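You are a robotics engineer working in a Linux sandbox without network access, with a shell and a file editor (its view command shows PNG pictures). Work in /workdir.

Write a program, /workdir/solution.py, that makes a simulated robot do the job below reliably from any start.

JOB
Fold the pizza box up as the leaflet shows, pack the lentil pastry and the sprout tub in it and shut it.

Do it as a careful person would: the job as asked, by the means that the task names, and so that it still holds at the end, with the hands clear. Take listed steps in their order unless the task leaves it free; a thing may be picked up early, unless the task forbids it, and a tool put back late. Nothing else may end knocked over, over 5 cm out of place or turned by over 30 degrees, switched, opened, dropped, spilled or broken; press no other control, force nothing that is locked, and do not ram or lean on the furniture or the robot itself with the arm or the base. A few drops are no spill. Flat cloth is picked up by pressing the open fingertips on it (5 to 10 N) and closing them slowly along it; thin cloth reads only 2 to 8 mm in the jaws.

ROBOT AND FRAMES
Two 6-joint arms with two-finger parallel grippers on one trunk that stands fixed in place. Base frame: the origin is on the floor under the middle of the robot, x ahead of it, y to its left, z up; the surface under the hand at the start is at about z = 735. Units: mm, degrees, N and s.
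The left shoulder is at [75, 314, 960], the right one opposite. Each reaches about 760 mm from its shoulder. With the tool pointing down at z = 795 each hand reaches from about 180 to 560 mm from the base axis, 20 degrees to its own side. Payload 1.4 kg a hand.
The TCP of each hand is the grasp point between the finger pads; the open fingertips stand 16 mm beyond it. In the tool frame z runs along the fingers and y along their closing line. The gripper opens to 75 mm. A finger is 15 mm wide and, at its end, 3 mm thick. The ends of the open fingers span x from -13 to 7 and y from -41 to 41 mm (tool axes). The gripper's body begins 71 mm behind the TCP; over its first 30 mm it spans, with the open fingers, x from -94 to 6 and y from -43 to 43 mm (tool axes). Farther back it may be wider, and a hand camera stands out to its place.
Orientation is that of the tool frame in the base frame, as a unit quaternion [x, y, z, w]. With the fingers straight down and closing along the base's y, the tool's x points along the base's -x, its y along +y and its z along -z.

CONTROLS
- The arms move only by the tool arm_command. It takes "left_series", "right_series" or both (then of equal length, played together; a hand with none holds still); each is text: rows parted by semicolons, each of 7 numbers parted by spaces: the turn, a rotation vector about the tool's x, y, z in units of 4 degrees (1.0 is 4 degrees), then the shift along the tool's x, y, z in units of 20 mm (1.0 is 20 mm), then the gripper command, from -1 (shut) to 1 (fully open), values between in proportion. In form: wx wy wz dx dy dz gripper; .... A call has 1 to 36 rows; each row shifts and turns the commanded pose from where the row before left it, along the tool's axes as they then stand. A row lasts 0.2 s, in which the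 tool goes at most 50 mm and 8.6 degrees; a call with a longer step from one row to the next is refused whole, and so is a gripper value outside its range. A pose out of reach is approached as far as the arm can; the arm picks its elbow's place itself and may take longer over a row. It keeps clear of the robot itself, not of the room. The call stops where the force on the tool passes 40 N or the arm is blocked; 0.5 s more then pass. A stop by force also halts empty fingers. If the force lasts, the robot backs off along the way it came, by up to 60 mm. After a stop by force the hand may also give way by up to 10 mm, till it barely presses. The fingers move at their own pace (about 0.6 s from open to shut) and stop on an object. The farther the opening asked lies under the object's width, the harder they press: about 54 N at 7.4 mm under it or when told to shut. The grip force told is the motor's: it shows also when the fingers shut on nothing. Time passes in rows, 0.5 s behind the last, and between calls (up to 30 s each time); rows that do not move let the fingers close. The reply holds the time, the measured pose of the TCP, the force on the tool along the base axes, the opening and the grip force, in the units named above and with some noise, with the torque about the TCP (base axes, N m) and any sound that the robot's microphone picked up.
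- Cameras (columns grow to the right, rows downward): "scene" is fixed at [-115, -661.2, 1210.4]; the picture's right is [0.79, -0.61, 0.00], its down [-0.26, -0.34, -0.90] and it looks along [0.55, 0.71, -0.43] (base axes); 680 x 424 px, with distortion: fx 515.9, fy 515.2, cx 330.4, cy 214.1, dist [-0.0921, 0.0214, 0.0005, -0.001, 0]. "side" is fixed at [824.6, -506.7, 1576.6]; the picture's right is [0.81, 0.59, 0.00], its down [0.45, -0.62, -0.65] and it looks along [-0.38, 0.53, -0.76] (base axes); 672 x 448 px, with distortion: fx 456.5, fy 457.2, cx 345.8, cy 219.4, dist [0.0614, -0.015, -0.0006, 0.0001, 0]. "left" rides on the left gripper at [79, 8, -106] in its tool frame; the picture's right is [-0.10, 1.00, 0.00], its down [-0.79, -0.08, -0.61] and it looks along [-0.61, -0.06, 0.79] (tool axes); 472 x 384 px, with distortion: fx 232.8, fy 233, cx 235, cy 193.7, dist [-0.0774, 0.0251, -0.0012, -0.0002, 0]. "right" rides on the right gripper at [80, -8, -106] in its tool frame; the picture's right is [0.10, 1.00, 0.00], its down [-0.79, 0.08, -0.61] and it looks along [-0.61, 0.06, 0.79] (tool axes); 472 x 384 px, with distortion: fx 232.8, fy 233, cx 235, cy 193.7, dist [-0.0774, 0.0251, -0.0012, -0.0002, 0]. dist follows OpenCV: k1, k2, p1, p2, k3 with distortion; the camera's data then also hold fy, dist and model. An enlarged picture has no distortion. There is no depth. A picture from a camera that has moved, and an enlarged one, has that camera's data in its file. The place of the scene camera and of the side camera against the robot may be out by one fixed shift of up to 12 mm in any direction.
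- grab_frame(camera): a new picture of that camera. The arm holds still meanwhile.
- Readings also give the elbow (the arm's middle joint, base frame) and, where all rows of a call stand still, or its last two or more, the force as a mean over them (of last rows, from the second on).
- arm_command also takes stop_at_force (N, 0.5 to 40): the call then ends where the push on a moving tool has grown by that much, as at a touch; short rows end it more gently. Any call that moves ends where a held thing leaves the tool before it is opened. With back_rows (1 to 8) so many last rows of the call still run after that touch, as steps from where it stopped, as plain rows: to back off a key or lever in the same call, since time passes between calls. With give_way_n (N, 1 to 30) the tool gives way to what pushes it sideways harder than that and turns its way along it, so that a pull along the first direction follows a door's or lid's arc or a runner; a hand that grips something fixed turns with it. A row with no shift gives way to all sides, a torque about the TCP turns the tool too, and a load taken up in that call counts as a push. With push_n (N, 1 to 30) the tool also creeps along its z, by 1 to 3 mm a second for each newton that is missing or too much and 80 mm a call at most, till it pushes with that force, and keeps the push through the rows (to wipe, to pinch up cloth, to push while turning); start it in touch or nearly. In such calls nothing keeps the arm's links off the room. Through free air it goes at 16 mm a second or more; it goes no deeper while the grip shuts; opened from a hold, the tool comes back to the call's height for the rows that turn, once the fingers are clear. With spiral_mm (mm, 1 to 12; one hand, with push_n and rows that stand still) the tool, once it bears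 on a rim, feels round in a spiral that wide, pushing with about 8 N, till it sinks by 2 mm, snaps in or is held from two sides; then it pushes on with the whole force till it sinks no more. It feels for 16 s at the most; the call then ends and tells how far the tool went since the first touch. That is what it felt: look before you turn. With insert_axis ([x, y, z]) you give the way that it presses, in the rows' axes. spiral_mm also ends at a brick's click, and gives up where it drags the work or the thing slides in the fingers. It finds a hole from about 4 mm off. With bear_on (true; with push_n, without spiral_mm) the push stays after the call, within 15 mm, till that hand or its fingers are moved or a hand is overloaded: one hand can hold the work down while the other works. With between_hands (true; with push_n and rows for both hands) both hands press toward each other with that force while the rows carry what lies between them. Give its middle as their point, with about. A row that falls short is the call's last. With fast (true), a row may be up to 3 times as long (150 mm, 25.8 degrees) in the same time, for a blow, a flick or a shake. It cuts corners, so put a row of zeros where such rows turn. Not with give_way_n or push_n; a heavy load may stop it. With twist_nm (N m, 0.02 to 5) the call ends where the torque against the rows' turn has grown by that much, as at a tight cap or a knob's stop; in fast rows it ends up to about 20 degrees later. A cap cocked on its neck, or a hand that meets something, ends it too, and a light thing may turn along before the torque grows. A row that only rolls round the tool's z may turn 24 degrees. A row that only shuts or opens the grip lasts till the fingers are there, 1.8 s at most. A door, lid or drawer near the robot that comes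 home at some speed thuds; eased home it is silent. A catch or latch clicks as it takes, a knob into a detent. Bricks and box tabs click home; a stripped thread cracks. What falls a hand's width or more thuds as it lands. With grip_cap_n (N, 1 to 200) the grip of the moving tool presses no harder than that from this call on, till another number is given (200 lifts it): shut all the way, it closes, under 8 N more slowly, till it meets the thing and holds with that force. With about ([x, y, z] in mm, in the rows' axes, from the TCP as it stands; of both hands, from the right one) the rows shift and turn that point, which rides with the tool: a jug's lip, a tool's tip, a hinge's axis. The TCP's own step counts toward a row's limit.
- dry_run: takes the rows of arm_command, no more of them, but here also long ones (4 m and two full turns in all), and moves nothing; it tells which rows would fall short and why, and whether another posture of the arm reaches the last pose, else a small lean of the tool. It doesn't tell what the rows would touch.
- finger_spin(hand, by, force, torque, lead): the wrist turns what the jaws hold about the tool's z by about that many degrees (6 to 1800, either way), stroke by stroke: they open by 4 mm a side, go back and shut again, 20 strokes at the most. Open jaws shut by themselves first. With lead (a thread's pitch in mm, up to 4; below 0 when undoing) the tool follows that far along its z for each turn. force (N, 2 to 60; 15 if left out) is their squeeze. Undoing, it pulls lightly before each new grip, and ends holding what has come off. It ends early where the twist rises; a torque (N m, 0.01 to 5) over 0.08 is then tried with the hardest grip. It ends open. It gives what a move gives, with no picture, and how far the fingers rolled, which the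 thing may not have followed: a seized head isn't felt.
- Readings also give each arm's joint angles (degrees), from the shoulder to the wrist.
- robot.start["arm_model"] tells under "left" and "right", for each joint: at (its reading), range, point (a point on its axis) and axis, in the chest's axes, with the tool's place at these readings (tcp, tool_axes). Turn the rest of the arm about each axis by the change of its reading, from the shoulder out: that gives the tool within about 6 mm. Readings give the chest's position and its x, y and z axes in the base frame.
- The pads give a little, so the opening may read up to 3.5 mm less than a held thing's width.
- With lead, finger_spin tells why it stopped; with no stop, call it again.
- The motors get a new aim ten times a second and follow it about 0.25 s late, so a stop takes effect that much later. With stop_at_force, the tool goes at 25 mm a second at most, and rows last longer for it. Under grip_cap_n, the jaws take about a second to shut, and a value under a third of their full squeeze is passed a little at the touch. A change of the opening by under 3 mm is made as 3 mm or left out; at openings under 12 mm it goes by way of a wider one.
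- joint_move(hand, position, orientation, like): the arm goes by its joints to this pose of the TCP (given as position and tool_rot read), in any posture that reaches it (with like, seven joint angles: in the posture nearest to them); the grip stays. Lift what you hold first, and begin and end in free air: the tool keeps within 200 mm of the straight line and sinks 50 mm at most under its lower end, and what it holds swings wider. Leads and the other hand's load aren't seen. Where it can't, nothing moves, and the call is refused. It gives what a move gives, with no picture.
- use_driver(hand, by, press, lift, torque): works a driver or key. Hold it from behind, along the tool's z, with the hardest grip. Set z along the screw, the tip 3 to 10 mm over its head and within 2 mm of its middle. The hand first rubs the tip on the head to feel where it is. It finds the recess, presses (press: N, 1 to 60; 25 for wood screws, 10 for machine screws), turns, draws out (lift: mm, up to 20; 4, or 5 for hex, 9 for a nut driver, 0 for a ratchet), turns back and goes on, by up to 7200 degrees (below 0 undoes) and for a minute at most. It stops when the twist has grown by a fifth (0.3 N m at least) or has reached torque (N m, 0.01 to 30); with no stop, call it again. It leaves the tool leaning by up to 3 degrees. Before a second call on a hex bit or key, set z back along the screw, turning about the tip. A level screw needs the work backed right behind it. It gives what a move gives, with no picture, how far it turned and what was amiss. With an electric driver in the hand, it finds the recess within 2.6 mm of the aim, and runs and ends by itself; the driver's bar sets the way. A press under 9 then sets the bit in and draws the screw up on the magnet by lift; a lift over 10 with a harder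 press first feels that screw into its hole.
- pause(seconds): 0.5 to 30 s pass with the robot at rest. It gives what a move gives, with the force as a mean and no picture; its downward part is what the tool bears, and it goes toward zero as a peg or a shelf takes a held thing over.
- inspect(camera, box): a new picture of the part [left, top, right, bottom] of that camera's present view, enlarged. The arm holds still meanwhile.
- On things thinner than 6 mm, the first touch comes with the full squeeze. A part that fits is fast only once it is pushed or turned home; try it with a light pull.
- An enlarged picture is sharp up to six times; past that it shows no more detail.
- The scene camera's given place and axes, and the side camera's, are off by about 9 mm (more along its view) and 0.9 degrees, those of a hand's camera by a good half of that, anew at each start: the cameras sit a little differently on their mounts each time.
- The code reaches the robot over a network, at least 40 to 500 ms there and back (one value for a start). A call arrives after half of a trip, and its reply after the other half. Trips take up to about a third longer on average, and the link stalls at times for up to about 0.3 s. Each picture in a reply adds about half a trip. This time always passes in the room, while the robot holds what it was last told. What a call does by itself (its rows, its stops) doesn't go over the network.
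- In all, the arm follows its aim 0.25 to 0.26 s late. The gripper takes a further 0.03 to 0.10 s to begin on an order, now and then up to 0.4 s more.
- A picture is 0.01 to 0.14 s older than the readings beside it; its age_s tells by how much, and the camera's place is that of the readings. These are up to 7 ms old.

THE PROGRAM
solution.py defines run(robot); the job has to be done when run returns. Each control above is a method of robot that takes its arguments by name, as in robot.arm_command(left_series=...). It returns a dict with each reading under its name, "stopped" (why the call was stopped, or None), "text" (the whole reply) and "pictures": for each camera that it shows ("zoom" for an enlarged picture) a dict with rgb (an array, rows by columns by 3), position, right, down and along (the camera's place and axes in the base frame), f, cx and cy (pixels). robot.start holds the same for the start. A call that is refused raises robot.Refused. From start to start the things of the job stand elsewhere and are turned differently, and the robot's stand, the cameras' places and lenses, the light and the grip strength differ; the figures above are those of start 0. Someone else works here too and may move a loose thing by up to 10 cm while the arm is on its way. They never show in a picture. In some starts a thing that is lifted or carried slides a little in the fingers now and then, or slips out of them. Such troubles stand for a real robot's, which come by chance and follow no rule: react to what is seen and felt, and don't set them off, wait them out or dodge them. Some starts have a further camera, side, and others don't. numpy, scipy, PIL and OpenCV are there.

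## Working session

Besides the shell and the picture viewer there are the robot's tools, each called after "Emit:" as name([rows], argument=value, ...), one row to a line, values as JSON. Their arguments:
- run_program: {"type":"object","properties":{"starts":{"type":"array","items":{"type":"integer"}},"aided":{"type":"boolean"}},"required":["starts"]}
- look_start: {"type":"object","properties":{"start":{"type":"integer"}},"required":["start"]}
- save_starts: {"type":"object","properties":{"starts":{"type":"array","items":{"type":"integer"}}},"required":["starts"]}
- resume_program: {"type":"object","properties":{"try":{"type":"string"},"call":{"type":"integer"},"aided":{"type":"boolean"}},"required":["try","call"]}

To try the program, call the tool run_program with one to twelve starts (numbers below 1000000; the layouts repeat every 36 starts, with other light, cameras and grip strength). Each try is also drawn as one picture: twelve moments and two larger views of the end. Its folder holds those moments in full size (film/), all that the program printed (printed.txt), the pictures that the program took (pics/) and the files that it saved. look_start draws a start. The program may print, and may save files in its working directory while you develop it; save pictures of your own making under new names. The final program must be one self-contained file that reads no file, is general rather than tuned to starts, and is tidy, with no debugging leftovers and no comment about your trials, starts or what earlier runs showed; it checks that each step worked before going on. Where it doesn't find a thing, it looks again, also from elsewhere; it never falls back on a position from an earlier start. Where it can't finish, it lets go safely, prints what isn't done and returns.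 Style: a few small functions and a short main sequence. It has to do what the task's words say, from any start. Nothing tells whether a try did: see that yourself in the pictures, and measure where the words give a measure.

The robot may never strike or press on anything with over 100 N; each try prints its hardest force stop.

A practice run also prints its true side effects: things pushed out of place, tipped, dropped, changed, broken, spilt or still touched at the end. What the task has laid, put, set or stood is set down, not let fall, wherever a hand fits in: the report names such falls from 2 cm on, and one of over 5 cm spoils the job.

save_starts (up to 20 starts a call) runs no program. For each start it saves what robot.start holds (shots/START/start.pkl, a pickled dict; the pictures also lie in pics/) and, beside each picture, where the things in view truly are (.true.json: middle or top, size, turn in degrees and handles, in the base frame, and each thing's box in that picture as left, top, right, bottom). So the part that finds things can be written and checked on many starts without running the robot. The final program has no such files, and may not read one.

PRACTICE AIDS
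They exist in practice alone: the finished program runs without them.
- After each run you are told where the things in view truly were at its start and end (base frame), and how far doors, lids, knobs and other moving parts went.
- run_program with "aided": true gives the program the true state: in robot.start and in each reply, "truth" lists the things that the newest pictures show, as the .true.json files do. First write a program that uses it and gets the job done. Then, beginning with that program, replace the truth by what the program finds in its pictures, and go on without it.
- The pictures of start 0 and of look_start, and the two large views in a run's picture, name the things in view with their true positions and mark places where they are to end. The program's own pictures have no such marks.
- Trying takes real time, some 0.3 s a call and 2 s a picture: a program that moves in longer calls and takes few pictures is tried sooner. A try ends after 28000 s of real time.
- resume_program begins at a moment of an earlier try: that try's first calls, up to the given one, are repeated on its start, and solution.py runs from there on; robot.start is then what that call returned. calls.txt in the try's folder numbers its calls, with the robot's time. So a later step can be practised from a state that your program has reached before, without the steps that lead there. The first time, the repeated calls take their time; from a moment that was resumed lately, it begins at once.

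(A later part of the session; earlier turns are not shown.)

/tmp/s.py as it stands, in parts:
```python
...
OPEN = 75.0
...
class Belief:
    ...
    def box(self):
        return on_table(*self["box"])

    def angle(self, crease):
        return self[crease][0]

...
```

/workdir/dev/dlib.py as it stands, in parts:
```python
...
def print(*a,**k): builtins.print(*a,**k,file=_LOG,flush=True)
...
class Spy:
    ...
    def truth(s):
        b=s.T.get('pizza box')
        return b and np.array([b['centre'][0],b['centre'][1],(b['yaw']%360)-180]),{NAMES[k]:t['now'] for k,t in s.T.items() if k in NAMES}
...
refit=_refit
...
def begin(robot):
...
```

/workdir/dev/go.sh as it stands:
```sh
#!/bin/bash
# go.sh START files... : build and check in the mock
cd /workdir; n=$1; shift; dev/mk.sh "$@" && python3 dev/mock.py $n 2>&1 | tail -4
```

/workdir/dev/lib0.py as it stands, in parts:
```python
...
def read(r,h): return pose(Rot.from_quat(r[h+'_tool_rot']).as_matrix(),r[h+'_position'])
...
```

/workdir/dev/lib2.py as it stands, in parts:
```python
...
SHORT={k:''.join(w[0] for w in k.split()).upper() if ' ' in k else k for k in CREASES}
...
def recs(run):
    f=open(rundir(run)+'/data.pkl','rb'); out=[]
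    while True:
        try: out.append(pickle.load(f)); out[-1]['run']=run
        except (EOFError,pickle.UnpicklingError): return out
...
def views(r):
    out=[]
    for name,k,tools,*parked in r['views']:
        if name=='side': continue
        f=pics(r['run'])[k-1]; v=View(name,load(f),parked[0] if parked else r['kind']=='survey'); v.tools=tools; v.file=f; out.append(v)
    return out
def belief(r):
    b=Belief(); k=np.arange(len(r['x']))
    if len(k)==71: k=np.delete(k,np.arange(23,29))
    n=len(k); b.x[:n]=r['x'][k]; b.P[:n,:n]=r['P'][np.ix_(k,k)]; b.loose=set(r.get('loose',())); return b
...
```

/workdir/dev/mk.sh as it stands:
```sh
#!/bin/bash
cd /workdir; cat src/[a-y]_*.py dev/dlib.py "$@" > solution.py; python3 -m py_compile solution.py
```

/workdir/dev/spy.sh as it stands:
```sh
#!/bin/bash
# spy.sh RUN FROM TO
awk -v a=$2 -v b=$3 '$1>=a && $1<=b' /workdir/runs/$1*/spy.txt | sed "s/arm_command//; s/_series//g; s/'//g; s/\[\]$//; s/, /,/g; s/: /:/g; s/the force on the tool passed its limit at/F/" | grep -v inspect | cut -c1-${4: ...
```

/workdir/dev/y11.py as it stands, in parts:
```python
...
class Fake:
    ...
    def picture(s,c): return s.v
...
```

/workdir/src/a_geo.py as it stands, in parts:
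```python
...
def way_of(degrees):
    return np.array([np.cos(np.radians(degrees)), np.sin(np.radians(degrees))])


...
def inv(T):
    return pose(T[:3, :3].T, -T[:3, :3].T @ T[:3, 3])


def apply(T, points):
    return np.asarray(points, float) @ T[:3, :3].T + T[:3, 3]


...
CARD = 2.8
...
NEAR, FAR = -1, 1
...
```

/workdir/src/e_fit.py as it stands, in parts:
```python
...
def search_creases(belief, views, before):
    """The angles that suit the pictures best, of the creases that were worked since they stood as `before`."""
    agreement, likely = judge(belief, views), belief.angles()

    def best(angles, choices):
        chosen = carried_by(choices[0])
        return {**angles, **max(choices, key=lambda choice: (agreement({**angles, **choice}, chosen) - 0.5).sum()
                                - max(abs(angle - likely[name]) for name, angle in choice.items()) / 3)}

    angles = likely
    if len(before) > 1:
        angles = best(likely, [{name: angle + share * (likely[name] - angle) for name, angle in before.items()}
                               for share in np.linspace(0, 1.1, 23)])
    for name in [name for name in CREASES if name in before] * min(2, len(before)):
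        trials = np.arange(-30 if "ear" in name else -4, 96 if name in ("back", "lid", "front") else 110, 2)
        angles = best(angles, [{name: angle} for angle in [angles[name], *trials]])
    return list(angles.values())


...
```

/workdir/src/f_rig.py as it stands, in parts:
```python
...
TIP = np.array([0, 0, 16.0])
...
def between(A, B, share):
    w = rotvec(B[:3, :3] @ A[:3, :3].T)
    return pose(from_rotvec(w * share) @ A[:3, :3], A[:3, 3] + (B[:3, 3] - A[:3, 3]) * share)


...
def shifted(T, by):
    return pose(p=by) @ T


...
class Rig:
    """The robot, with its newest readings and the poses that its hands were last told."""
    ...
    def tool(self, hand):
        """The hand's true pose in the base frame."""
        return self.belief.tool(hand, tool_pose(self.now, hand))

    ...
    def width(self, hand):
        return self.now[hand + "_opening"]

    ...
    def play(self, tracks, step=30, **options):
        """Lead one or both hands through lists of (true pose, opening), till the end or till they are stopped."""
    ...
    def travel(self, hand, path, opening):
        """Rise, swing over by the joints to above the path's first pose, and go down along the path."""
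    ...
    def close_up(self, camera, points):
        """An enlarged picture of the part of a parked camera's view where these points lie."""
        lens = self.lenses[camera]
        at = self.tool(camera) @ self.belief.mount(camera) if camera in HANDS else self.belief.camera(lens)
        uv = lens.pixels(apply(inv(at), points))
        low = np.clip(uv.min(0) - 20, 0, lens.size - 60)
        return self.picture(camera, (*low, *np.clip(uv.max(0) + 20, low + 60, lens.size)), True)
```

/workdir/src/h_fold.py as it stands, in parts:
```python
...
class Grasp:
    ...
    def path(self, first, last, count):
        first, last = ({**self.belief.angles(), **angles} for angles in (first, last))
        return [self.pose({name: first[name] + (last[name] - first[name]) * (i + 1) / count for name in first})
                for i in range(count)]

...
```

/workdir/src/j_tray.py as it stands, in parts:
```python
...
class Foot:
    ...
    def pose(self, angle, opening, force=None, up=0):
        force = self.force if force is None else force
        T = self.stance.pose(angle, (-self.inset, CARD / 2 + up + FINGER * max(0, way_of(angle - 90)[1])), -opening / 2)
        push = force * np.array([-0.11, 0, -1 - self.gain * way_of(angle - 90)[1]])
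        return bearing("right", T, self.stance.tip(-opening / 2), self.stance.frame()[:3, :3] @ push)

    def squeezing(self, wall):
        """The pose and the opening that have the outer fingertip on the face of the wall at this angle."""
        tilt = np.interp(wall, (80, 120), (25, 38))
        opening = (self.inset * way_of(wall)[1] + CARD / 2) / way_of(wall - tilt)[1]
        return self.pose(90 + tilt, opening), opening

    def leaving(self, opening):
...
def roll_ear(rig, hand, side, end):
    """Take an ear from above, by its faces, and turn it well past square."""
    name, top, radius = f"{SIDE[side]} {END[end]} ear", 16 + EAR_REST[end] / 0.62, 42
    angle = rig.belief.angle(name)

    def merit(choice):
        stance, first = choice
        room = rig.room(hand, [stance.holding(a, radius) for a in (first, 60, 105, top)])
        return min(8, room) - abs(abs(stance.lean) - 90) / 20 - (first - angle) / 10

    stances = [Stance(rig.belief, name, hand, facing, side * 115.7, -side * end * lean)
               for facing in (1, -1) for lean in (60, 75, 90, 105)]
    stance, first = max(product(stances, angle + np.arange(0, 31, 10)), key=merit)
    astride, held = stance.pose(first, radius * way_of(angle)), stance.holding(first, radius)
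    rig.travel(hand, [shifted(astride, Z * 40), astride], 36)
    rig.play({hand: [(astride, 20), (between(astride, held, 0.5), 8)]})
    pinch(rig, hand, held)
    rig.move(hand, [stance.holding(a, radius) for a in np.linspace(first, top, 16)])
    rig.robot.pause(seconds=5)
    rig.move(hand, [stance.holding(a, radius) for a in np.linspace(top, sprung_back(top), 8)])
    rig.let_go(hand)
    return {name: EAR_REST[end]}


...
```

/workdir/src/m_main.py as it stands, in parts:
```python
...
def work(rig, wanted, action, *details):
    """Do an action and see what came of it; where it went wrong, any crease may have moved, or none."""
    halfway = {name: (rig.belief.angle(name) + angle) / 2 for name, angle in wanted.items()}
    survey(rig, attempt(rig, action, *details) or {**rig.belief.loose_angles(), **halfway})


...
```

```bash
cd /workdir; cat > dev/z2.py <<'E'

def _play(self,tracks,step=30,_old=Rig.play,**o):
    if o.get('grip_cap_n')==12:
        T=tracks['right']; _old(self,{'right':T[:6]},step,**o)
        fine=[(between(A,B,s),a+(b-a)*s) for (A,a),(B,b) in zip(T[5:],T[6:]) for s in (.5,1)]
        for k,p in enumerate(fine):
            _old(self,{'right':[p]},step,**o); n=self.now
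            v=self.close_up('scene',apply(self.belief.box(),[(-100,-150,0),(0,150,0),(-60,0,110)])); cv2.imwrite('k%d.png'%k,np.uint8(v.rgb[...,::-1]))
            A=self.robot.truth()
            print(k,'is',np.array(n['right_joint angles'])[[0,1,3,4,5,6]],'tip',apply(inv(self.belief.box())@self.tool('right'),TIP-Y*self.width('right')/2),'F',n['right_force'],n['right_moment'],n['right_opening'],round(p[1]),n['right_grasp_force'],A[0],A[1].get('near'),A[1].get('near back ear'))
    else: _old(self,tracks,step,**o)
Rig.play=_play
def run(robot):
    rig=begin(robot)
    work(rig,{'near':80},raise_wall,NEAR)
E
dev/mk.sh dev/state.py dev/z2.py
```

```text
(no output)
```

Emit:
resume_program(try="101_start3340", call=179, aided=true)

```text
start 3340: the program ran to its end; ended at 314 s after 23 calls; force stops 1, the hardest at 40 N; side effects: none; picture: runs/104_start3340/film.png
truly, at the start (base frame, mm): pizza box middle [421.0, -84.0, 736.0], turned -173.0 degrees; lentil pastry middle [318.0, 221.0, 749.0], turned -79.0 degrees; pizza box inside top [421.0, -86.0, 738.0], turned -173.0 degrees; sprout tub middle [486.0, 199.0, 752.0], turned -120.0 degrees; pizza box right side middle [311.0, -97.0, 736.0], turned to 0.0 degrees (shut 90.0, open 0.0); pizza box right front ear middle [297.0, 19.0, 736.0], turned to -0.0 degrees (shut 90.0, open 0.0); pizza box inner wall middle [401.0, 85.0, 736.0], turned to 0.0 degrees (shut 90.0, open 0.0); pizza box wall top middle [404.0, 58.0, 736.0], turned to -0.0 degrees (shut 90.0, open 0.0); pizza box right back ear middle [324.0, -212.0, 736.0], turned to 0.0 degrees (shut 90.0, open 0.0); pizza box front wall middle [407.0, 31.0, 736.0], turned to -0.0 degrees (shut 90.0, open 0.0); pizza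 box back wall middle [434.0, -199.0, 736.0], turned to -0.0 degrees (shut 90.0, open 0.0); pizza box left front ear middle [517.0, 45.0, 736.0], turned to -0.0 degrees (shut 90.0, open 0.0); pizza box left side middle [530.0, -72.0, 736.0], turned to 0.0 degrees (shut 90.0, open 0.0); pizza box right lid wing middle [347.0, -324.0, 736.0], turned to 0.0 degrees (shut 90.0, open 0.0); pizza box left back ear middle [544.0, -186.0, 736.0], turned to 0.0 degrees (shut 90.0, open 0.0); pizza box lid middle [447.0, -309.0, 736.0], turned to 0.0 degrees (shut 90.0, open 0.0)
truly, at the end (base frame, mm): pizza box middle [440.0, -40.0, 736.0], turned 178.0 degrees; lentil pastry middle [318.0, 221.0, 749.0], turned -79.0 degrees; pizza box inside top [440.0, -42.0, 738.0], turned 178.0 degrees; sprout tub middle [486.0, 199.0, 752.0], turned -120.0 degrees; pizza box right lid wing middle [333.0, -267.0, 737.0], turned to 0.2 degrees (shut 90.0, open 0.0); pizza box right front ear middle [353.0, 80.0, 760.0], turned to -1.5 degrees (shut 90.0, open 0.0); pizza box lid middle [434.0, -266.0, 736.0], turned to 0.0 degrees (shut 90.0, open 0.0); pizza box lid flap middle [430.0, -372.0, 737.0], turned to 0.0 degrees (shut 90.0, open 0.0); pizza box right back ear middle [346.0, -153.0, 760.0], turned to -1.6 degrees (shut 90.0, open 0.0); pizza box inner wall middle [445.0, 130.0, 737.0], turned to -0.0 degrees (shut 90.0, open 0.0); pizza box wall top middle [445.0, 103.0, 737.0], turned to 0.4 degrees (shut 90.0, open 0.0); pizza box front wall middle [444.0, 75.0, 736.0], turned to -0.0 degrees (shut 90.0, open 0.0); pizza box back wall middle [437.0, -156.0, 736.0], turned to -0.0 degrees (shut 90.0, open 0.0); pizza box left lid wing middle [534.0, -273.0, 737.0], turned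 to 0.2 degrees (shut 90.0, open 0.0); pizza box right side middle [350.0, -38.0, 760.0], turned to 81.2 degrees (shut 90.0, open 0.0); pizza box left back ear middle [547.0, -159.0, 737.0], turned to 0.1 degrees (shut 90.0, open 0.0)
truly, parts that move: pizza box right side turns from 90 (shut) to 0 (open) degrees: 0 at the start, 0 to 140.2 on the way, 81.2 at the end; pizza box right front ear turns from 90 (shut) to 0 (open) degrees: -0 at the start, -13.4 to -0 on the way, -1.5 at the end; pizza box inner wall turns from 90 (shut) to 0 (open) degrees: 0 at the start, 0 to 0 on the way, -0 at the end; pizza box wall top turns from 90 (shut) to 0 (open) degrees: -0 at the start, -0 to 0.4 on the way, 0.4 at the end; pizza box right back ear turns from 90 (shut) to 0 (open) degrees: 0 at the start, -13.4 to 0.1 on the way, -1.6 at the end; pizza box front wall turns from 90 (shut) to 0 (open) degrees: -0 at the start, -0 to 0.2 on the way, -0 at the end; pizza box back wall turns from 90 (shut) to 0 (open) degrees: -0 at the start, -0 to 0.1 on the way, -0 at the end; pizza box left front ear turns from 90 (shut) to 0 (open) degrees: -0 at the start, -0 to 0.2 on the way, 0.2 at the end
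```

```bash
cd /workdir; cat runs/104*/log.txt; ls runs/104*
```

```text
0 is [ 36.2  67.1  61.6  79.8  66.5 -61.4] tip [-31.4 -22.1  -2. ] F [-5.5, -0.4, 24.0] [-0.03, -0.35, 0.12] 39.4 41 0.0 [375. -51.   1.] 131.0 0.1
1 is [ 36.2  67.2  61.6  79.7  66.5 -61.2] tip [-31.7 -22.3  -2.1] F [1.6, 2.9, 25.7] [-0.28, -0.14, 0.1] 38.3 38 0.1 [375. -51.   1.] 132.6 -1.2
2 is [ 36.1  67.6  61.1  79.7  66.7 -61.3] tip [-32.1 -21.9  -2. ] F [-6.0, -2.0, 24.3] [-0.04, -0.31, 0.09] 33.3 35 2.8 [375. -51.   1.] 139.9 -10.7
  # 195 stopped in row 1 (right hand): F 40 N; the commanded pose is now the measured one
raise_wall: the right hand met too much resistance
  # 196 right hand out of reach, approached as far as the arm can: row 6 (row 6: joint 4 at its end (1 is at the shoulder); short by 20.0 
rwall -1 [440,-40,-2] near:81 e[0,-4,0]
calls.txt
data.pkl
film
film.png
k0.png
k1.png
k2.png
log.txt
pics
printed.txt
solution.py
spy.txt
```

View /workdir/runs/104_start3340/k2.png

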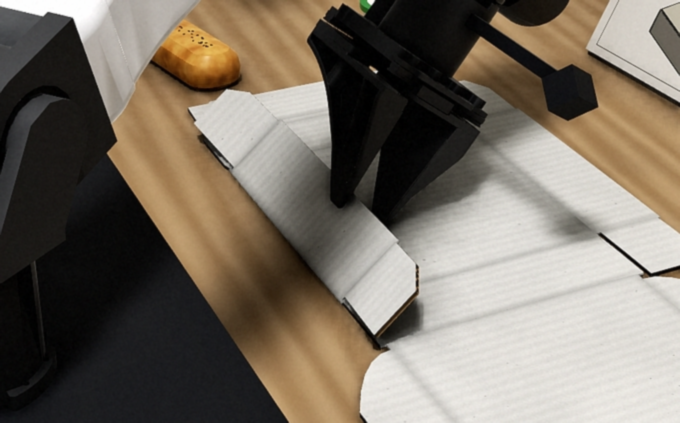

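```bash
cd /workdir; dev/spy.sh 104 193 196 260
```

```text
193 raise_wall -1  {right:1,grip_cap_n:12} 302.6 [(r,[332.2,-63.6,751.6],[-6.0,-2.0,24.3],33.3)] 
195 raise_wall -1  {right:1,grip_cap_n:12} 304.1 [(r,[328.9,-62.5,756.4],[-1.2,-0.6,7.2],32.2)] [stopped in row 1 (right hand):F 40 N (the readings are from after the stop); the commanded pose is now the measured one]
196 raise_wall -1  {right:6,grip_cap_n:200} 306.1 [(r,[366.4,-47.3,775.1],[2.3,2.9,-4.0],31.9)] [right hand out of reach,approached as far as the arm can:row 6 (row 6:joint 4 at its end (1 is at the shoulder); short by 20.0 mm and 0.0 degrees)]
```

```bash
cd /workdir; python3 - <<'E'
import re
p='src/j_tray.py'; s=open(p).read()
s=s.replace("""        tilt = np.interp(wall, (80, 120), (25, 38))
        opening = (self.inset * way_of(wall)[1] + CARD / 2) / way_of(wall - tilt)[1]
        return self.pose(90 + tilt, opening), opening
""","""        tilt, share = np.interp(wall, (80, 120), (25, 38)), np.interp(wall, (90, 130), (1, 0.7))
        opening = (self.inset * way_of(wall)[1] + CARD / 2) / way_of(wall - tilt)[1]
        return self.pose(90 + tilt, opening, self.force * share), opening
""")
s=s.replace("""    rig.travel(hand, [shifted(astride, Z * 40), astride], 36)
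    rig.play({hand: [(astride, 20), (between(astride, held, 0.5), 8)]})
""","""    rig.travel(hand, [shifted(astride, Z * 40), astride], OPEN)
    rig.play({hand: [(astride, 55), (astride, 36), (astride, 20), (between(astride, held, 0.5), 8)]})
""")
open(p,'w').write(s)
p='src/e_fit.py'; s=open(p).read()
s=s.replace('np.arange(-30 if "ear" in name','np.arange(-50 if "ear" in name'); open(p,'w').write(s)
E
cat > dev/z2.py <<'E'

def _play(self,tracks,step=30,_old=Rig.play,**o):
    _old(self,tracks,step,**o); n=self.now
    if o.get('grip_cap_n')==12:
        self.picture('scene'); A=self.robot.truth()
        print('is',np.array(n['right_joint angles'])[[0,1,3,4,5,6]],'tip',apply(inv(self.belief.box())@self.tool('right'),TIP-Y*self.width('right')/2),'F',n['right_force'],n['right_opening'],n['right_grasp_force'],A[0],A[1].get('near'),A[1].get('near back ear'))
Rig.play=_play
def run(robot):
    rig=begin(robot)
    for _ in range(6): work(rig,{'near':80},raise_wall,NEAR)
E
dev/mk.sh dev/state.py dev/z2.py
```

```text
(no output)
```

Emit:
resume_program(try="101_start3340", call=179, aided=true)

```text
start 3340: the program ran to its end; ended at 487 s after 100 calls; force stops 0; side effects: none; picture: runs/105_start3340/film.png
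truly, at the start (base frame, mm): pizza box middle [421.0, -84.0, 736.0], turned -173.0 degrees; lentil pastry middle [318.0, 221.0, 749.0], turned -79.0 degrees; pizza box inside top [421.0, -86.0, 738.0], turned -173.0 degrees; sprout tub middle [486.0, 199.0, 752.0], turned -120.0 degrees; pizza box right side middle [311.0, -97.0, 736.0], turned to 0.0 degrees (shut 90.0, open 0.0); pizza box right front ear middle [297.0, 19.0, 736.0], turned to -0.0 degrees (shut 90.0, open 0.0); pizza box inner wall middle [401.0, 85.0, 736.0], turned to 0.0 degrees (shut 90.0, open 0.0); pizza box wall top middle [404.0, 58.0, 736.0], turned to -0.0 degrees (shut 90.0, open 0.0); pizza box right back ear middle [324.0, -212.0, 736.0], turned to 0.0 degrees (shut 90.0, open 0.0); pizza box front wall middle [407.0, 31.0, 736.0], turned to -0.0 degrees (shut 90.0, open 0.0); pizza box back wall middle [434.0, -199.0, 736.0], turned to -0.0 degrees (shut 90.0, open 0.0); pizza box left front ear middle [517.0, 45.0, 736.0], turned to -0.0 degrees (shut 90.0, open 0.0); pizza box left side middle [530.0, -72.0, 736.0], turned to 0.0 degrees (shut 90.0, open 0.0); pizza box right lid wing middle [347.0, -324.0, 736.0], turned to 0.0 degrees (shut 90.0, open 0.0); pizza box left back ear middle [544.0, -186.0, 736.0], turned to 0.0 degrees (shut 90.0, open 0.0); pizza box lid middle [447.0, -309.0, 736.0], turned to 0.0 degrees (shut 90.0, open 0.0)
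truly, at the end (base frame, mm): pizza box middle [382.0, -53.0, 736.0], turned -180.0 degrees; lentil pastry middle [318.0, 221.0, 749.0], turned -79.0 degrees; pizza box inside top [382.0, -55.0, 738.0], turned -180.0 degrees; sprout tub middle [486.0, 199.0, 752.0], turned -120.0 degrees; pizza box lid middle [383.0, -280.0, 736.0], turned to -0.0 degrees (shut 90.0, open 0.0); pizza box lid flap middle [384.0, -386.0, 737.0], turned to 0.0 degrees (shut 90.0, open 0.0); pizza box right lid wing middle [282.0, -283.0, 737.0], turned to 0.2 degrees (shut 90.0, open 0.0); pizza box inner wall middle [381.0, 117.0, 737.0], turned to -0.0 degrees (shut 90.0, open 0.0); pizza box right back ear middle [290.0, -168.0, 760.0], turned to -11.8 degrees (shut 90.0, open 0.0); pizza box right front ear middle [288.0, 63.0, 760.0], turned to -11.6 degrees (shut 90.0, open 0.0); pizza box left lid wing middle [484.0, -282.0, 737.0], turned to 0.2 degrees (shut 90.0, open 0.0); pizza box wall top middle [381.0, 90.0, 737.0], turned to 0.3 degrees (shut 90.0, open 0.0); pizza box back wall middle [382.0, -169.0, 736.0], turned to 0.0 degrees (shut 90.0, open 0.0); pizza box front wall middle [381.0, 62.0, 737.0], turned to 0.5 degrees (shut 90.0, open 0.0); pizza box left back ear middle [493.0, -168.0, 737.0], turned to 0.1 degrees (shut 90.0, open 0.0); pizza box left front ear middle [492.0, 65.0, 737.0], turned to 0.4 degrees (shut 90.0, open 0.0)
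truly, parts that move: pizza box right side turns from 90 (shut) to 0 (open) degrees: 0 at the start, 0 to 148.1 on the way, 88.2 at the end; pizza box right front ear turns from 90 (shut) to 0 (open) degrees: -0 at the start, -27.8 to -0 on the way, -11.6 at the end; pizza box inner wall turns from 90 (shut) to 0 (open) degrees: 0 at the start, 0 to 0 on the way, -0 at the end; pizza box wall top turns from 90 (shut) to 0 (open) degrees: -0 at the start, -0 to 0.4 on the way, 0.3 at the end; pizza box right back ear turns from 90 (shut) to 0 (open) degrees: 0 at the start, -27.8 to 0.1 on the way, -11.8 at the end; pizza box front wall turns from 90 (shut) to 0 (open) degrees: -0 at the start, -0 to 0.5 on the way, 0.5 at the end; pizza box back wall turns from 90 (shut) to 0 (open) degrees: -0 at the start, -0 to 0.1 on the way, 0 at the end; pizza box left front ear turns from 90 (shut) to 0 (open) degrees: -0 at the start, -0 to 0.4 on the way, 0.4 at the end
```

```bash
cd /workdir; cat runs/105*/log.txt
```

```text
is [ 33.   64.2  67.5  75.4  60.9 -61.1] tip [-37.1 -24.1   1.3] F [-1.7, 0.5, 13.4] 28.4 5.1 [375. -51.   1.] 140.4 -7.6
rwall -1 [376,-52,1] near:84 e[0,-4,-0]
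is [ 32.9  64.8  66.1  76.3  61.3 -61.7] tip [-35.  -23.5   0.9] F [2.9, 3.9, 12.5] 30.2 4.5 [376. -52.   1.] 141.0 -8.8
rwall -1  e[0,-4,-0]
is [ 32.3  64.6  66.3  76.   61.  -61.9] tip [-34.3 -25.    2.4] F [3.2, 4.3, 14.0] 27.0 5.1 [377. -52.   1.] 143.6 -14.8
rwall -1 near:87 NFE:-7 NBE:-7 e[-0,-4,-0]
is [ 32.5  65.3  65.1  76.6  61.5 -61.9] tip [-32.3 -24.4   0.4] F [-5.9, 0.5, 14.6] 29.6 4.0 [378. -52.   1.] 144.6 -17.9
rwall -1 [379,-53,0]
is [ 32.2  65.5  64.7  76.7  61.4 -62. ] tip [-32.1 -24.5   0.7] F [-4.6, -1.7, 15.6] 28.4 4.8 [379. -53.   0.] 145.7 -21.1
rwall -1 NFE:-11 NBE:-11 e[-0,-4,0]
is [ 32.2  65.8  63.9  77.2  61.5 -62. ] tip [-30.6 -23.9   0.6] F [-9.1, -1.5, 10.7] 29.9 4.5 [381. -53.   0.] 145.4 -20.3
rwall -1 [382,-53,0] e[-0,-4,0]
```

```bash
cd /workdir; sed -i 's/np.interp(wall, (90, 130), (1, 0.7))/np.interp(wall, (90, 130), (1, 0.8))/' src/j_tray.py
cat > dev/z3.py <<'E'
import sys; sys.path.insert(0,'/workdir/dev')
from lib2 import *
run=sys.argv[1]
for r in recs(run):
    if r['kind']=='survey' and (185<r['call']<200 or 380<r['call']<470):
        b=belief(r); q=refit(b,views(r),r['expected']); print(r['call'],r['tag'],'q%.2f'%q,b['box'],{SHORT[k]:round(b.angle(k)) for k in r['expected']})
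E
python3 dev/z3.py 101_start3340
```

```text
194 raise_wall -1 q0.88 [513.6  18.9  -2.6] {'near': 82, 'NFE': -39, 'NBE': -37}
386 raise_wall 1 q0.85 [373.8 -58.4   0.2] {'far': 74, 'FFE': -2, 'FBE': -3}
404 raise_wall 1 q0.87 [374.7 -58.7   0.1] {'far': 87, 'FFE': -19, 'FBE': -19}
427 fold_ears -1 q0.88 [374.4 -57.7   0.1] {'near': 82, 'NFE': 2, 'NBE': 0, 'far': 87, 'FFE': -19, 'FBE': -18}
453 fold_ears -1 q0.88 [374.4 -57.    0.1] {'near': 82, 'NFE': 2, 'NBE': 0, 'far': 87, 'FFE': -19, 'FBE': -18}
```

```bash
cd /workdir; cat src/[a-y]_*.py > dev/old/final_c14b.py; dev/go.sh 0
```

```text
mock ok 687 calls 1173 s {'let_go/l': 6, 'raise_lid/r': 1}
```

Emit:
run_program(starts=[3340,3414,2452,2785,3488,3525,3562,3599,3636,3673,3710,3747])

```text
start 3340: the program ran to its end; ended at 1367 s after 795 calls; force stops 1, the hardest at 40 N; side effects: none; picture: runs/106_start3340/film.png
truly, at the start (base frame, mm): pizza box middle [421.0, -84.0, 736.0], turned -173.0 degrees; lentil pastry middle [318.0, 221.0, 749.0], turned -79.0 degrees; pizza box inside top [421.0, -86.0, 738.0], turned -173.0 degrees; sprout tub middle [486.0, 199.0, 752.0], turned -120.0 degrees; pizza box right side middle [311.0, -97.0, 736.0], turned to 0.0 degrees (shut 90.0, open 0.0); pizza box right front ear middle [297.0, 19.0, 736.0], turned to -0.0 degrees (shut 90.0, open 0.0); pizza box inner wall middle [401.0, 85.0, 736.0], turned to 0.0 degrees (shut 90.0, open 0.0); pizza box wall top middle [404.0, 58.0, 736.0], turned to -0.0 degrees (shut 90.0, open 0.0); pizza box right back ear middle [324.0, -212.0, 736.0], turned to 0.0 degrees (shut 90.0, open 0.0); pizza box front wall middle [407.0, 31.0, 736.0], turned to -0.0 degrees (shut 90.0, open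 0.0); pizza box back wall middle [434.0, -199.0, 736.0], turned to -0.0 degrees (shut 90.0, open 0.0); pizza box left front ear middle [517.0, 45.0, 736.0], turned to -0.0 degrees (shut 90.0, open 0.0); pizza box left side middle [530.0, -72.0, 736.0], turned to 0.0 degrees (shut 90.0, open 0.0); pizza box right lid wing middle [347.0, -324.0, 736.0], turned to 0.0 degrees (shut 90.0, open 0.0); pizza box left back ear middle [544.0, -186.0, 736.0], turned to 0.0 degrees (shut 90.0, open 0.0); pizza box lid middle [447.0, -309.0, 736.0], turned to 0.0 degrees (shut 90.0, open 0.0)
truly, at the end (base frame, mm): pizza box middle [376.0, -48.0, 736.0], turned 179.0 degrees; lentil pastry middle [337.0, -54.0, 752.0], turned -90.0 degrees; pizza box inside top [376.0, -49.0, 738.0], turned 179.0 degrees; sprout tub middle [410.0, -35.0, 755.0], turned -151.0 degrees; pizza box wall top middle [377.0, 41.0, 785.0], turned to 86.7 degrees (shut 90.0, open 0.0); pizza box front wall middle [377.0, 44.0, 761.0], turned to 89.4 degrees (shut 90.0, open 0.0); pizza box back wall middle [375.0, -140.0, 761.0], turned to 87.6 degrees (shut 90.0, open 0.0); pizza box inner wall middle [377.0, 37.0, 761.0], turned to 92.4 degrees (shut 90.0, open 0.0); pizza box right front ear middle [319.0, 41.0, 761.0], turned to 89.6 degrees (shut 90.0, open 0.0); pizza box lid flap middle [377.0, 33.0, 762.0], turned to 86.2 degrees (shut 90.0, open 0.0); pizza box right back ear middle [315.0, -136.0, 761.0], turned to 89.7 degrees (shut 90.0, open 0.0); pizza box left front ear middle [434.0, 40.0, 761.0], turned to 89.6 degrees (shut 90.0, open 0.0); pizza box left back ear middle [435.0, -137.0, 761.0], turned to 89.7 degrees (shut 90.0, open 0.0); pizza box lid middle [376.0, -55.0, 783.0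], turned to 93.5 degrees (shut 90.0, open 0.0); pizza box right lid wing middle [294.0, -51.0, 764.0], turned to 90.2 degrees (shut 90.0, open 0.0); pizza box right side middle [289.0, -47.0, 761.0], turned to 89.4 degrees (shut 90.0, open 0.0)
truly, parts that move: pizza box right side turns from 90 (shut) to 0 (open) degrees: 0 at the start, 0 to 144.1 on the way, 89.4 at the end; pizza box right front ear turns from 90 (shut) to 0 (open) degrees: -0 at the start, -21.7 to 137.7 on the way, 89.6 at the end; pizza box inner wall turns from 90 (shut) to 0 (open) degrees: 0 at the start, -0.1 to 110.7 on the way, 92.4 at the end; pizza box wall top turns from 90 (shut) to 0 (open) degrees: -0 at the start, -0.3 to 98.4 on the way, 86.7 at the end; pizza box right back ear turns from 90 (shut) to 0 (open) degrees: 0 at the start, -21.6 to 161.2 on the way, 89.7 at the end; pizza box front wall turns from 90 (shut) to 0 (open) degrees: -0 at the start, -0.8 to 90.8 on the way, 89.4 at the end; pizza box back wall turns from 90 (shut) to 0 (open) degrees: -0 at the start, -1.7 to 90.5 on the way, 87.6 at the end; pizza box left front ear turns from 90 (shut) to 0 (open) degrees: -0 at the start, -32.4 to 138 on the way, 89.6 at the end

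start 3414: the program ran to its end; ended at 1171 s after 681 calls; force stops 0; side effects: none; picture: runs/106_start3414/film.png
truly, at the start (base frame, mm): pizza box middle [457.0, -28.0, 736.0], turned 178.0 degrees; lentil pastry middle [409.0, 275.0, 749.0], turned -108.0 degrees; pizza box inside top [456.0, -30.0, 738.0], turned 178.0 degrees; sprout tub middle [533.0, 253.0, 752.0], turned -76.0 degrees; pizza box right back ear middle [341.0, -139.0, 736.0], turned to 0.0 degrees (shut 90.0, open 0.0); pizza box right side middle [346.0, -23.0, 736.0], turned to 0.0 degrees (shut 90.0, open 0.0); pizza box inner wall middle [464.0, 142.0, 736.0], turned to 0.0 degrees (shut 90.0, open 0.0); pizza box right front ear middle [351.0, 94.0, 736.0], turned to -0.0 degrees (shut 90.0, open 0.0); pizza box back wall middle [452.0, -144.0, 736.0], turned to -0.0 degrees (shut 90.0, open 0.0); pizza box wall top middle [462.0, 115.0, 736.0], turned to -0.0 degrees (shut 90.0, open 0.0); pizza box right lid wing middle [346.0, -253.0, 736.0], turned to 0.0 degrees (shut 90.0, open 0.0); pizza box front wall middle [461.0, 88.0, 736.0], turned to -0.0 degrees (shut 90.0, open 0.0); pizza box lid middle [447.0, -254.0, 736.0], turned to 0.0 degrees (shut 90.0, open 0.0); pizza box left front ear middle [572.0, 85.0, 736.0], turned to -0.0 degrees (shut 90.0, open 0.0); pizza box left back ear middle [562.0, -148.0, 736.0], turned to 0.0 degrees (shut 90.0, open 0.0); pizza box left side middle [567.0, -33.0, 736.0], turned to 0.0 degrees (shut 90.0, open 0.0)
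truly, at the end (base frame, mm): pizza box middle [390.0, -46.0, 736.0], turned 180.0 degrees; lentil pastry middle [353.0, -45.0, 752.0], turned 90.0 degrees; pizza box inside top [390.0, -48.0, 738.0], turned 180.0 degrees; sprout tub middle [428.0, -30.0, 755.0], turned -114.0 degrees; pizza box wall top middle [391.0, 42.0, 785.0], turned to 86.6 degrees (shut 90.0, open 0.0); pizza box front wall middle [391.0, 45.0, 761.0], turned to 89.4 degrees (shut 90.0, open 0.0); pizza box inner wall middle [390.0, 38.0, 761.0], turned to 92.6 degrees (shut 90.0, open 0.0); pizza box right front ear middle [333.0, 42.0, 761.0], turned to 89.6 degrees (shut 90.0, open 0.0); pizza box lid flap middle [390.0, 34.0, 761.0], turned to 86.4 degrees (shut 90.0, open 0.0); pizza box left front ear middle [448.0, 42.0, 761.0], turned to 89.6 degrees (shut 90.0, open 0.0); pizza box back wall middle [389.0, -139.0, 761.0], turned to 87.8 degrees (shut 90.0, open 0.0); pizza box right back ear middle [330.0, -134.0, 761.0], turned to 89.9 degrees (shut 90.0, open 0.0); pizza box left back ear middle [449.0, -135.0, 761.0], turned to 90.1 degrees (shut 90.0, open 0.0); pizza box lid middle [390.0, -53.0, 783.0], turned to 93.4 degrees (shut 90.0, open 0.0); pizza box right lid wing middle [308.0, -50.0, 764.0], turned to 89.8 degrees (shut 90.0, open 0.0); pizza box right side middle [303.0, -46.0, 761.0], turned to 89.4 degrees (shut 90.0, open 0.0)
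truly, parts that move: pizza box right back ear turns from 90 (shut) to 0 (open) degrees: 0 at the start, -26.7 to 160 on the way, 89.9 at the end; pizza box right side turns from 90 (shut) to 0 (open) degrees: 0 at the start, 0 to 147.6 on the way, 89.4 at the end; pizza box inner wall turns from 90 (shut) to 0 (open) degrees: 0 at the start, 0 to 108.8 on the way, 92.6 at the end; pizza box right front ear turns from 90 (shut) to 0 (open) degrees: -0 at the start, -26.3 to 137.9 on the way, 89.6 at the end; pizza box back wall turns from 90 (shut) to 0 (open) degrees: -0 at the start, -1.2 to 90.5 on the way, 87.8 at the end; pizza box wall top turns from 90 (shut) to 0 (open) degrees: -0 at the start, -0 to 98.5 on the way, 86.6 at the end; pizza box right lid wing turns from 90 (shut) to 0 (open) degrees: 0 at the start, 0 to 158.5 on the way, 89.8 at the end; pizza box front wall turns from 90 (shut) to 0 (open) degrees: -0 at the start, -3.2 to 90.6 on the way, 89.4 at the end

start 2452: the program ran to its end; ended at 1192 s after 740 calls; force stops 0; side effects: none; picture: runs/106_start2452/film.png
truly, at the start (base frame, mm): pizza box middle [452.0, -78.0, 736.0], turned 179.0 degrees; lentil pastry middle [352.0, 186.0, 749.0], turned -69.0 degrees; pizza box inside top [452.0, -80.0, 738.0], turned 179.0 degrees; sprout tub middle [504.0, 222.0, 752.0], turned -95.0 degrees; pizza box right front ear middle [344.0, 42.0, 736.0], turned to -0.0 degrees (shut 90.0, open 0.0); pizza box right side middle [341.0, -76.0, 736.0], turned to 0.0 degrees (shut 90.0, open 0.0); pizza box inner wall middle [456.0, 92.0, 736.0], turned to 0.0 degrees (shut 90.0, open 0.0); pizza box wall top middle [455.0, 65.0, 736.0], turned to -0.0 degrees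 (shut 90.0, open 0.0); pizza box right back ear middle [339.0, -191.0, 736.0], turned to 0.0 degrees (shut 90.0, open 0.0); pizza box front wall middle [454.0, 38.0, 736.0], turned to -0.0 degrees (shut 90.0, open 0.0); pizza box back wall middle [449.0, -194.0, 736.0], turned to -0.0 degrees (shut 90.0, open 0.0); pizza box right lid wing middle [346.0, -305.0, 736.0], turned to 0.0 degrees (shut 90.0, open 0.0); pizza box left front ear middle [565.0, 37.0, 736.0], turned to -0.0 degrees (shut 90.0, open 0.0); pizza box lid middle [446.0, -304.0, 736.0], turned to 0.0 degrees (shut 90.0, open 0.0); pizza box left side middle [562.0, -81.0, 736.0], turned to 0.0 degrees (shut 90.0, open 0.0); pizza box left back ear middle [559.0, -196.0, 736.0], turned to 0.0 degrees (shut 90.0, open 0.0)
truly, at the end (base frame, mm): pizza box middle [383.0, -46.0, 736.0], turned -180.0 degrees; lentil pastry middle [346.0, -51.0, 752.0], turned -90.0 degrees; pizza box inside top [383.0, -48.0, 738.0], turned -180.0 degrees; sprout tub middle [417.0, -30.0, 755.0], turned -128.0 degrees; pizza box wall top middle [382.0, 43.0, 785.0], turned to 86.5 degrees (shut 90.0, open 0.0); pizza box front wall middle [382.0, 46.0, 761.0], turned to 89.4 degrees (shut 90.0, open 0.0); pizza box inner wall middle [382.0, 39.0, 761.0], turned to 92.7 degrees (shut 90.0, open 0.0); pizza box right front ear middle [325.0, 42.0, 761.0], turned to 89.6 degrees (shut 90.0, open 0.0); pizza box lid flap middle [382.0, 35.0, 761.0], turned to 86.5 degrees (shut 90.0, open 0.0); pizza box back wall middle [383.0, -138.0, 761.0], turned to 88.0 degrees (shut 90.0, open 0.0); pizza box right back ear middle [324.0, -134.0, 761.0], turned to 90.2 degrees (shut 90.0, open 0.0); pizza box left front ear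 middle [440.0, 43.0, 761.0], turned to 89.6 degrees (shut 90.0, open 0.0); pizza box left back ear middle [443.0, -134.0, 761.0], turned to 89.8 degrees (shut 90.0, open 0.0); pizza box lid middle [383.0, -52.0, 782.0], turned to 93.3 degrees (shut 90.0, open 0.0); pizza box right lid wing middle [301.0, -50.0, 764.0], turned to 90.5 degrees (shut 90.0, open 0.0); pizza box right side middle [296.0, -46.0, 761.0], turned to 89.4 degrees (shut 90.0, open 0.0)
truly, parts that move: pizza box right front ear turns from 90 (shut) to 0 (open) degrees: -0 at the start, -17.6 to 137.9 on the way, 89.6 at the end; pizza box right side turns from 90 (shut) to 0 (open) degrees: 0 at the start, 0 to 142.5 on the way, 89.4 at the end; pizza box inner wall turns from 90 (shut) to 0 (open) degrees: 0 at the start, 0 to 110.1 on the way, 92.7 at the end; pizza box wall top turns from 90 (shut) to 0 (open) degrees: -0 at the start, -0.3 to 98.5 on the way, 86.5 at the end; pizza box right back ear turns from 90 (shut) to 0 (open) degrees: 0 at the start, -17.6 to 160.5 on the way, 90.2 at the end; pizza box front wall turns from 90 (shut) to 0 (open) degrees: -0 at the start, -1.6 to 90.8 on the way, 89.4 at the end; pizza box back wall turns from 90 (shut) to 0 (open) degrees: -0 at the start, -1.6 to 90.5 on the way, 88 at the end; pizza box right lid wing turns from 90 (shut) to 0 (open) degrees: 0 at the start, 0 to 158.9 on the way, 90.5 at the end

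start 2785: the program ran to its end; ended at 1623 s after 785 calls; force stops 0; side effects: none; picture: runs/106_start2785/film.png
truly, at the start (base frame, mm): pizza box middle [473.0, -244.0, 736.0], turned 174.0 degrees; lentil pastry middle [352.0, 35.0, 749.0], turned -63.0 degrees; pizza box inside top [473.0, -246.0, 738.0], turned 174.0 degrees; sprout tub middle [543.0, 70.0, 752.0], turned -60.0 degrees; pizza box right back ear middle [351.0, -347.0, 736.0], turned to 0.0 degrees (shut 90.0, open 0.0); pizza box right side middle [363.0, -233.0, 736.0], turned to 0.0 degrees (shut 90.0, open 0.0); pizza box back wall middle [461.0, -359.0, 736.0], turned to -0.0 degrees (shut 90.0, open 0.0); pizza box right lid wing middle [349.0, -462.0, 736.0], turned to 0.0 degrees (shut 90.0, open 0.0); pizza box lid middle [450.0, -469.0, 736.0], turned to 0.0 degrees (shut 90.0, open 0.0); pizza box left back ear middle [571.0, -370.0, 736.0], turned to 0.0 degrees (shut 90.0, open 0.0); pizza box right front ear middle [375.0, -116.0, 736.0], turned to -0.0 degrees (shut 90.0, open 0.0); pizza box left side middle [583.0, -256.0, 736.0], turned to 0.0 degrees (shut 90.0, open 0.0); pizza box front wall middle [485.0, -129.0, 736.0], turned to -0.0 degrees (shut 90.0, open 0.0); pizza box wall top middle [488.0, -102.0, 736.0], turned to -0.0 degrees (shut 90.0, open 0.0); pizza box left lid wing middle [549.0, -483.0, 736.0], turned to 0.0 degrees (shut 90.0, open 0.0); pizza box inner wall middle [491.0, -75.0, 736.0], turned to 0.0 degrees (shut 90.0, open 0.0)
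truly, at the end (base frame, mm): pizza box middle [388.0, -42.0, 736.0], turned -180.0 degrees; lentil pastry middle [351.0, -47.0, 752.0], turned -91.0 degrees; pizza box inside top [388.0, -44.0, 738.0], turned -180.0 degrees; sprout tub middle [425.0, -27.0, 755.0], turned -78.0 degrees; pizza box wall top middle [388.0, 46.0, 785.0], turned to 84.9 degrees (shut 90.0, open 0.0); pizza box front wall middle [388.0, 50.0, 761.0], turned to 89.4 degrees (shut 90.0, open 0.0); pizza box inner wall middle [388.0, 43.0, 761.0], turned to 94.2 degrees (shut 90.0, open 0.0); pizza box right front ear middle [330.0, 46.0, 761.0], turned to 89.6 degrees (shut 90.0, open 0.0); pizza box lid flap middle [388.0, 38.0, 763.0], turned to 87.6 degrees (shut 90.0, open 0.0); pizza box back wall middle [389.0, -135.0, 761.0], turned to 88.3 degrees (shut 90.0, open 0.0); pizza box left front ear middle [446.0, 47.0, 761.0], turned to 89.6 degrees (shut 90.0, open 0.0); pizza box right back ear middle [329.0, -130.0, 761.0], turned to 90.6 degrees (shut 90.0, open 0.0); pizza box left back ear middle [449.0, -130.0, 761.0], turned to 90.6 degrees (shut 90.0, open 0.0); pizza box lid middle [388.0, -49.0, 784.0], turned to 92.2 degrees (shut 90.0, open 0.0); pizza box right lid wing middle [307.0, -46.0, 765.0], turned to 90.7 degrees (shut 90.0, open 0.0); pizza box right side middle [302.0, -43.0, 761.0], turned to 89.2 degrees (shut 90.0, open 0.0)
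truly, parts that move: pizza box right back ear turns from 90 (shut) to 0 (open) degrees: 0 at the start, -24.6 to 161.1 on the way, 90.6 at the end; pizza box right side turns from 90 (shut) to 0 (open) degrees: 0 at the start, 0 to 145.1 on the way, 89.2 at the end; pizza box back wall turns from 90 (shut) to 0 (open) degrees: -0 at the start, -2.3 to 90.5 on the way, 88.3 at the end; pizza box right lid wing turns from 90 (shut) to 0 (open) degrees: 0 at the start, 0 to 159.5 on the way, 90.7 at the end; pizza box lid turns from 90 (shut) to 0 (open) degrees: 0 at the start, -2.5 to 92.2 on the way, 92.2 at the end; pizza box left back ear turns from 90 (shut) to 0 (open) degrees: 0 at the start, -27.9 to 159.1 on the way, 90.6 at the end; pizza box right front ear turns from 90 (shut) to 0 (open) degrees: -0 at the start, -24.6 to 137.8 on the way, 89.6 at the end; pizza box left side turns from 90 (shut) to 0 (open) degrees: 0 at the start, 0 to 146.3 on the way, 89.2 at the end

start 3488: the program ran to its end; ended at 1177 s after 705 calls; force stops 0; side effects: none; picture: runs/106_start3488/film.png
truly, at the start (base frame, mm): pizza box middle [417.0, -25.0, 736.0], turned 175.0 degrees; lentil pastry middle [325.0, 228.0, 749.0], turned -87.0 degrees; pizza box inside top [417.0, -26.0, 738.0], turned 175.0 degrees; sprout tub middle [452.0, 219.0, 752.0], turned -93.0 degrees; pizza box right front ear middle [318.0, 102.0, 736.0], turned to -0.0 degrees (shut 90.0, open 0.0); pizza box inner wall middle [433.0, 145.0, 736.0], turned to 0.0 degrees (shut 90.0, open 0.0); pizza box wall top middle [431.0, 118.0, 736.0], turned to -0.0 degrees (shut 90.0, open 0.0); pizza box lid flap middle [387.0, -356.0, 736.0], turned to 0.0 degrees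 (shut 90.0, open 0.0); pizza box front wall middle [428.0, 91.0, 736.0], turned to -0.0 degrees (shut 90.0, open 0.0); pizza box right lid wing middle [296.0, -244.0, 736.0], turned to 0.0 degrees (shut 90.0, open 0.0); pizza box lid middle [396.0, -250.0, 736.0], turned to 0.0 degrees (shut 90.0, open 0.0); pizza box right side middle [307.0, -14.0, 736.0], turned to 0.0 degrees (shut 90.0, open 0.0); pizza box left front ear middle [538.0, 82.0, 736.0], turned to -0.0 degrees (shut 90.0, open 0.0); pizza box left lid wing middle [496.0, -263.0, 736.0], turned to 0.0 degrees (shut 90.0, open 0.0); pizza box right back ear middle [297.0, -129.0, 736.0], turned to 0.0 degrees (shut 90.0, open 0.0); pizza box back wall middle [407.0, -140.0, 736.0], turned to -0.0 degrees (shut 90.0, open 0.0)
truly, at the end (base frame, mm): pizza box middle [388.0, -45.0, 736.0], turned -179.0 degrees; lentil pastry middle [352.0, -49.0, 752.0], turned -87.0 degrees; pizza box inside top [388.0, -47.0, 738.0], turned -179.0 degrees; sprout tub middle [424.0, -28.0, 755.0], turned -124.0 degrees; pizza box wall top middle [386.0, 43.0, 785.0], turned to 86.2 degrees (shut 90.0, open 0.0); pizza box front wall middle [386.0, 47.0, 761.0], turned to 89.4 degrees (shut 90.0, open 0.0); pizza box inner wall middle [386.0, 40.0, 761.0], turned to 93.0 degrees (shut 90.0, open 0.0); pizza box right front ear middle [328.0, 42.0, 761.0], turned to 89.6 degrees (shut 90.0, open 0.0); pizza box lid flap middle [386.0, 35.0, 759.0], turned to 85.5 degrees (shut 90.0, open 0.0); pizza box back wall middle [390.0, -138.0, 761.0], turned to 87.6 degrees (shut 90.0, open 0.0); pizza box right back ear middle [330.0, -135.0, 761.0], turned to 89.8 degrees (shut 90.0, open 0.0); pizza box left front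 ear middle [443.0, 45.0, 761.0], turned to 89.6 degrees (shut 90.0, open 0.0); pizza box left back ear middle [449.0, -132.0, 761.0], turned to 89.8 degrees (shut 90.0, open 0.0); pizza box lid middle [388.0, -52.0, 782.0], turned to 94.2 degrees (shut 90.0, open 0.0); pizza box right side middle [301.0, -47.0, 761.0], turned to 89.5 degrees (shut 90.0, open 0.0); pizza box right lid wing middle [306.0, -51.0, 763.0], turned to 90.3 degrees (shut 90.0, open 0.0)
truly, parts that move: pizza box right front ear turns from 90 (shut) to 0 (open) degrees: -0 at the start, -6.8 to 137.2 on the way, 89.6 at the end; pizza box inner wall turns from 90 (shut) to 0 (open) degrees: 0 at the start, 0 to 108.7 on the way, 93 at the end; pizza box wall top turns from 90 (shut) to 0 (open) degrees: -0 at the start, -0.3 to 98.1 on the way, 86.2 at the end; pizza box lid flap turns from 90 (shut) to 0 (open) degrees: 0 at the start, -17.1 to 113.6 on the way, 85.5 at the end; pizza box front wall turns from 90 (shut) to 0 (open) degrees: -0 at the start, -2.8 to 90.7 on the way, 89.4 at the end; pizza box right lid wing turns from 90 (shut) to 0 (open) degrees: 0 at the start, 0 to 158.5 on the way, 90.3 at the end; pizza box lid turns from 90 (shut) to 0 (open) degrees: 0 at the start, -1.1 to 94.2 on the way, 94.2 at the end; pizza box right side turns from 90 (shut) to 0 (open) degrees: 0 at the start, 0 to 138.2 on the way, 89.5 at the end

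start 3525: the program ran to its end; ended at 1348 s after 812 calls; force stops 1, the hardest at 40 N; side effects: none; picture: runs/106_start3525/film.png
truly, at the start (base frame, mm): pizza box middle [432.0, -132.0, 736.0], turned 177.0 degrees; lentil pastry middle [343.0, 158.0, 749.0], turned -74.0 degrees; pizza box inside top [432.0, -134.0, 738.0], turned 177.0 degrees; sprout tub middle [462.0, 161.0, 752.0], turned -115.0 degrees; pizza box right back ear middle [316.0, -241.0, 736.0], turned to 0.0 degrees (shut 90.0, open 0.0); pizza box right side middle [322.0, -126.0, 736.0], turned to 0.0 degrees (shut 90.0, open 0.0); pizza box back wall middle [426.0, -248.0, 736.0], turned to -0.0 degrees (shut 90.0, open 0.0); pizza box right lid wing middle [320.0, -356.0, 736.0], turned to 0.0 degrees (shut 90.0, open 0.0); pizza box lid middle [421.0, -358.0, 736.0], turned to 0.0 degrees (shut 90.0, open 0.0); pizza box right front ear middle [328.0, -9.0, 736.0], turned to -0.0 degrees (shut 90.0, open 0.0); pizza box front wall middle [438.0, -16.0, 736.0], turned to -0.0 degrees (shut 90.0, open 0.0); pizza box left back ear middle [537.0, -253.0, 736.0], turned to 0.0 degrees (shut 90.0, open 0.0); pizza box left side middle [543.0, -138.0, 736.0], turned to 0.0 degrees (shut 90.0, open 0.0); pizza box wall top middle [440.0, 11.0, 736.0], turned to -0.0 degrees (shut 90.0, open 0.0); pizza box left lid wing middle [521.0, -366.0, 736.0], turned to 0.0 degrees (shut 90.0, open 0.0); pizza box inner wall middle [441.0, 38.0, 736.0], turned to 0.0 degrees (shut 90.0, open 0.0)
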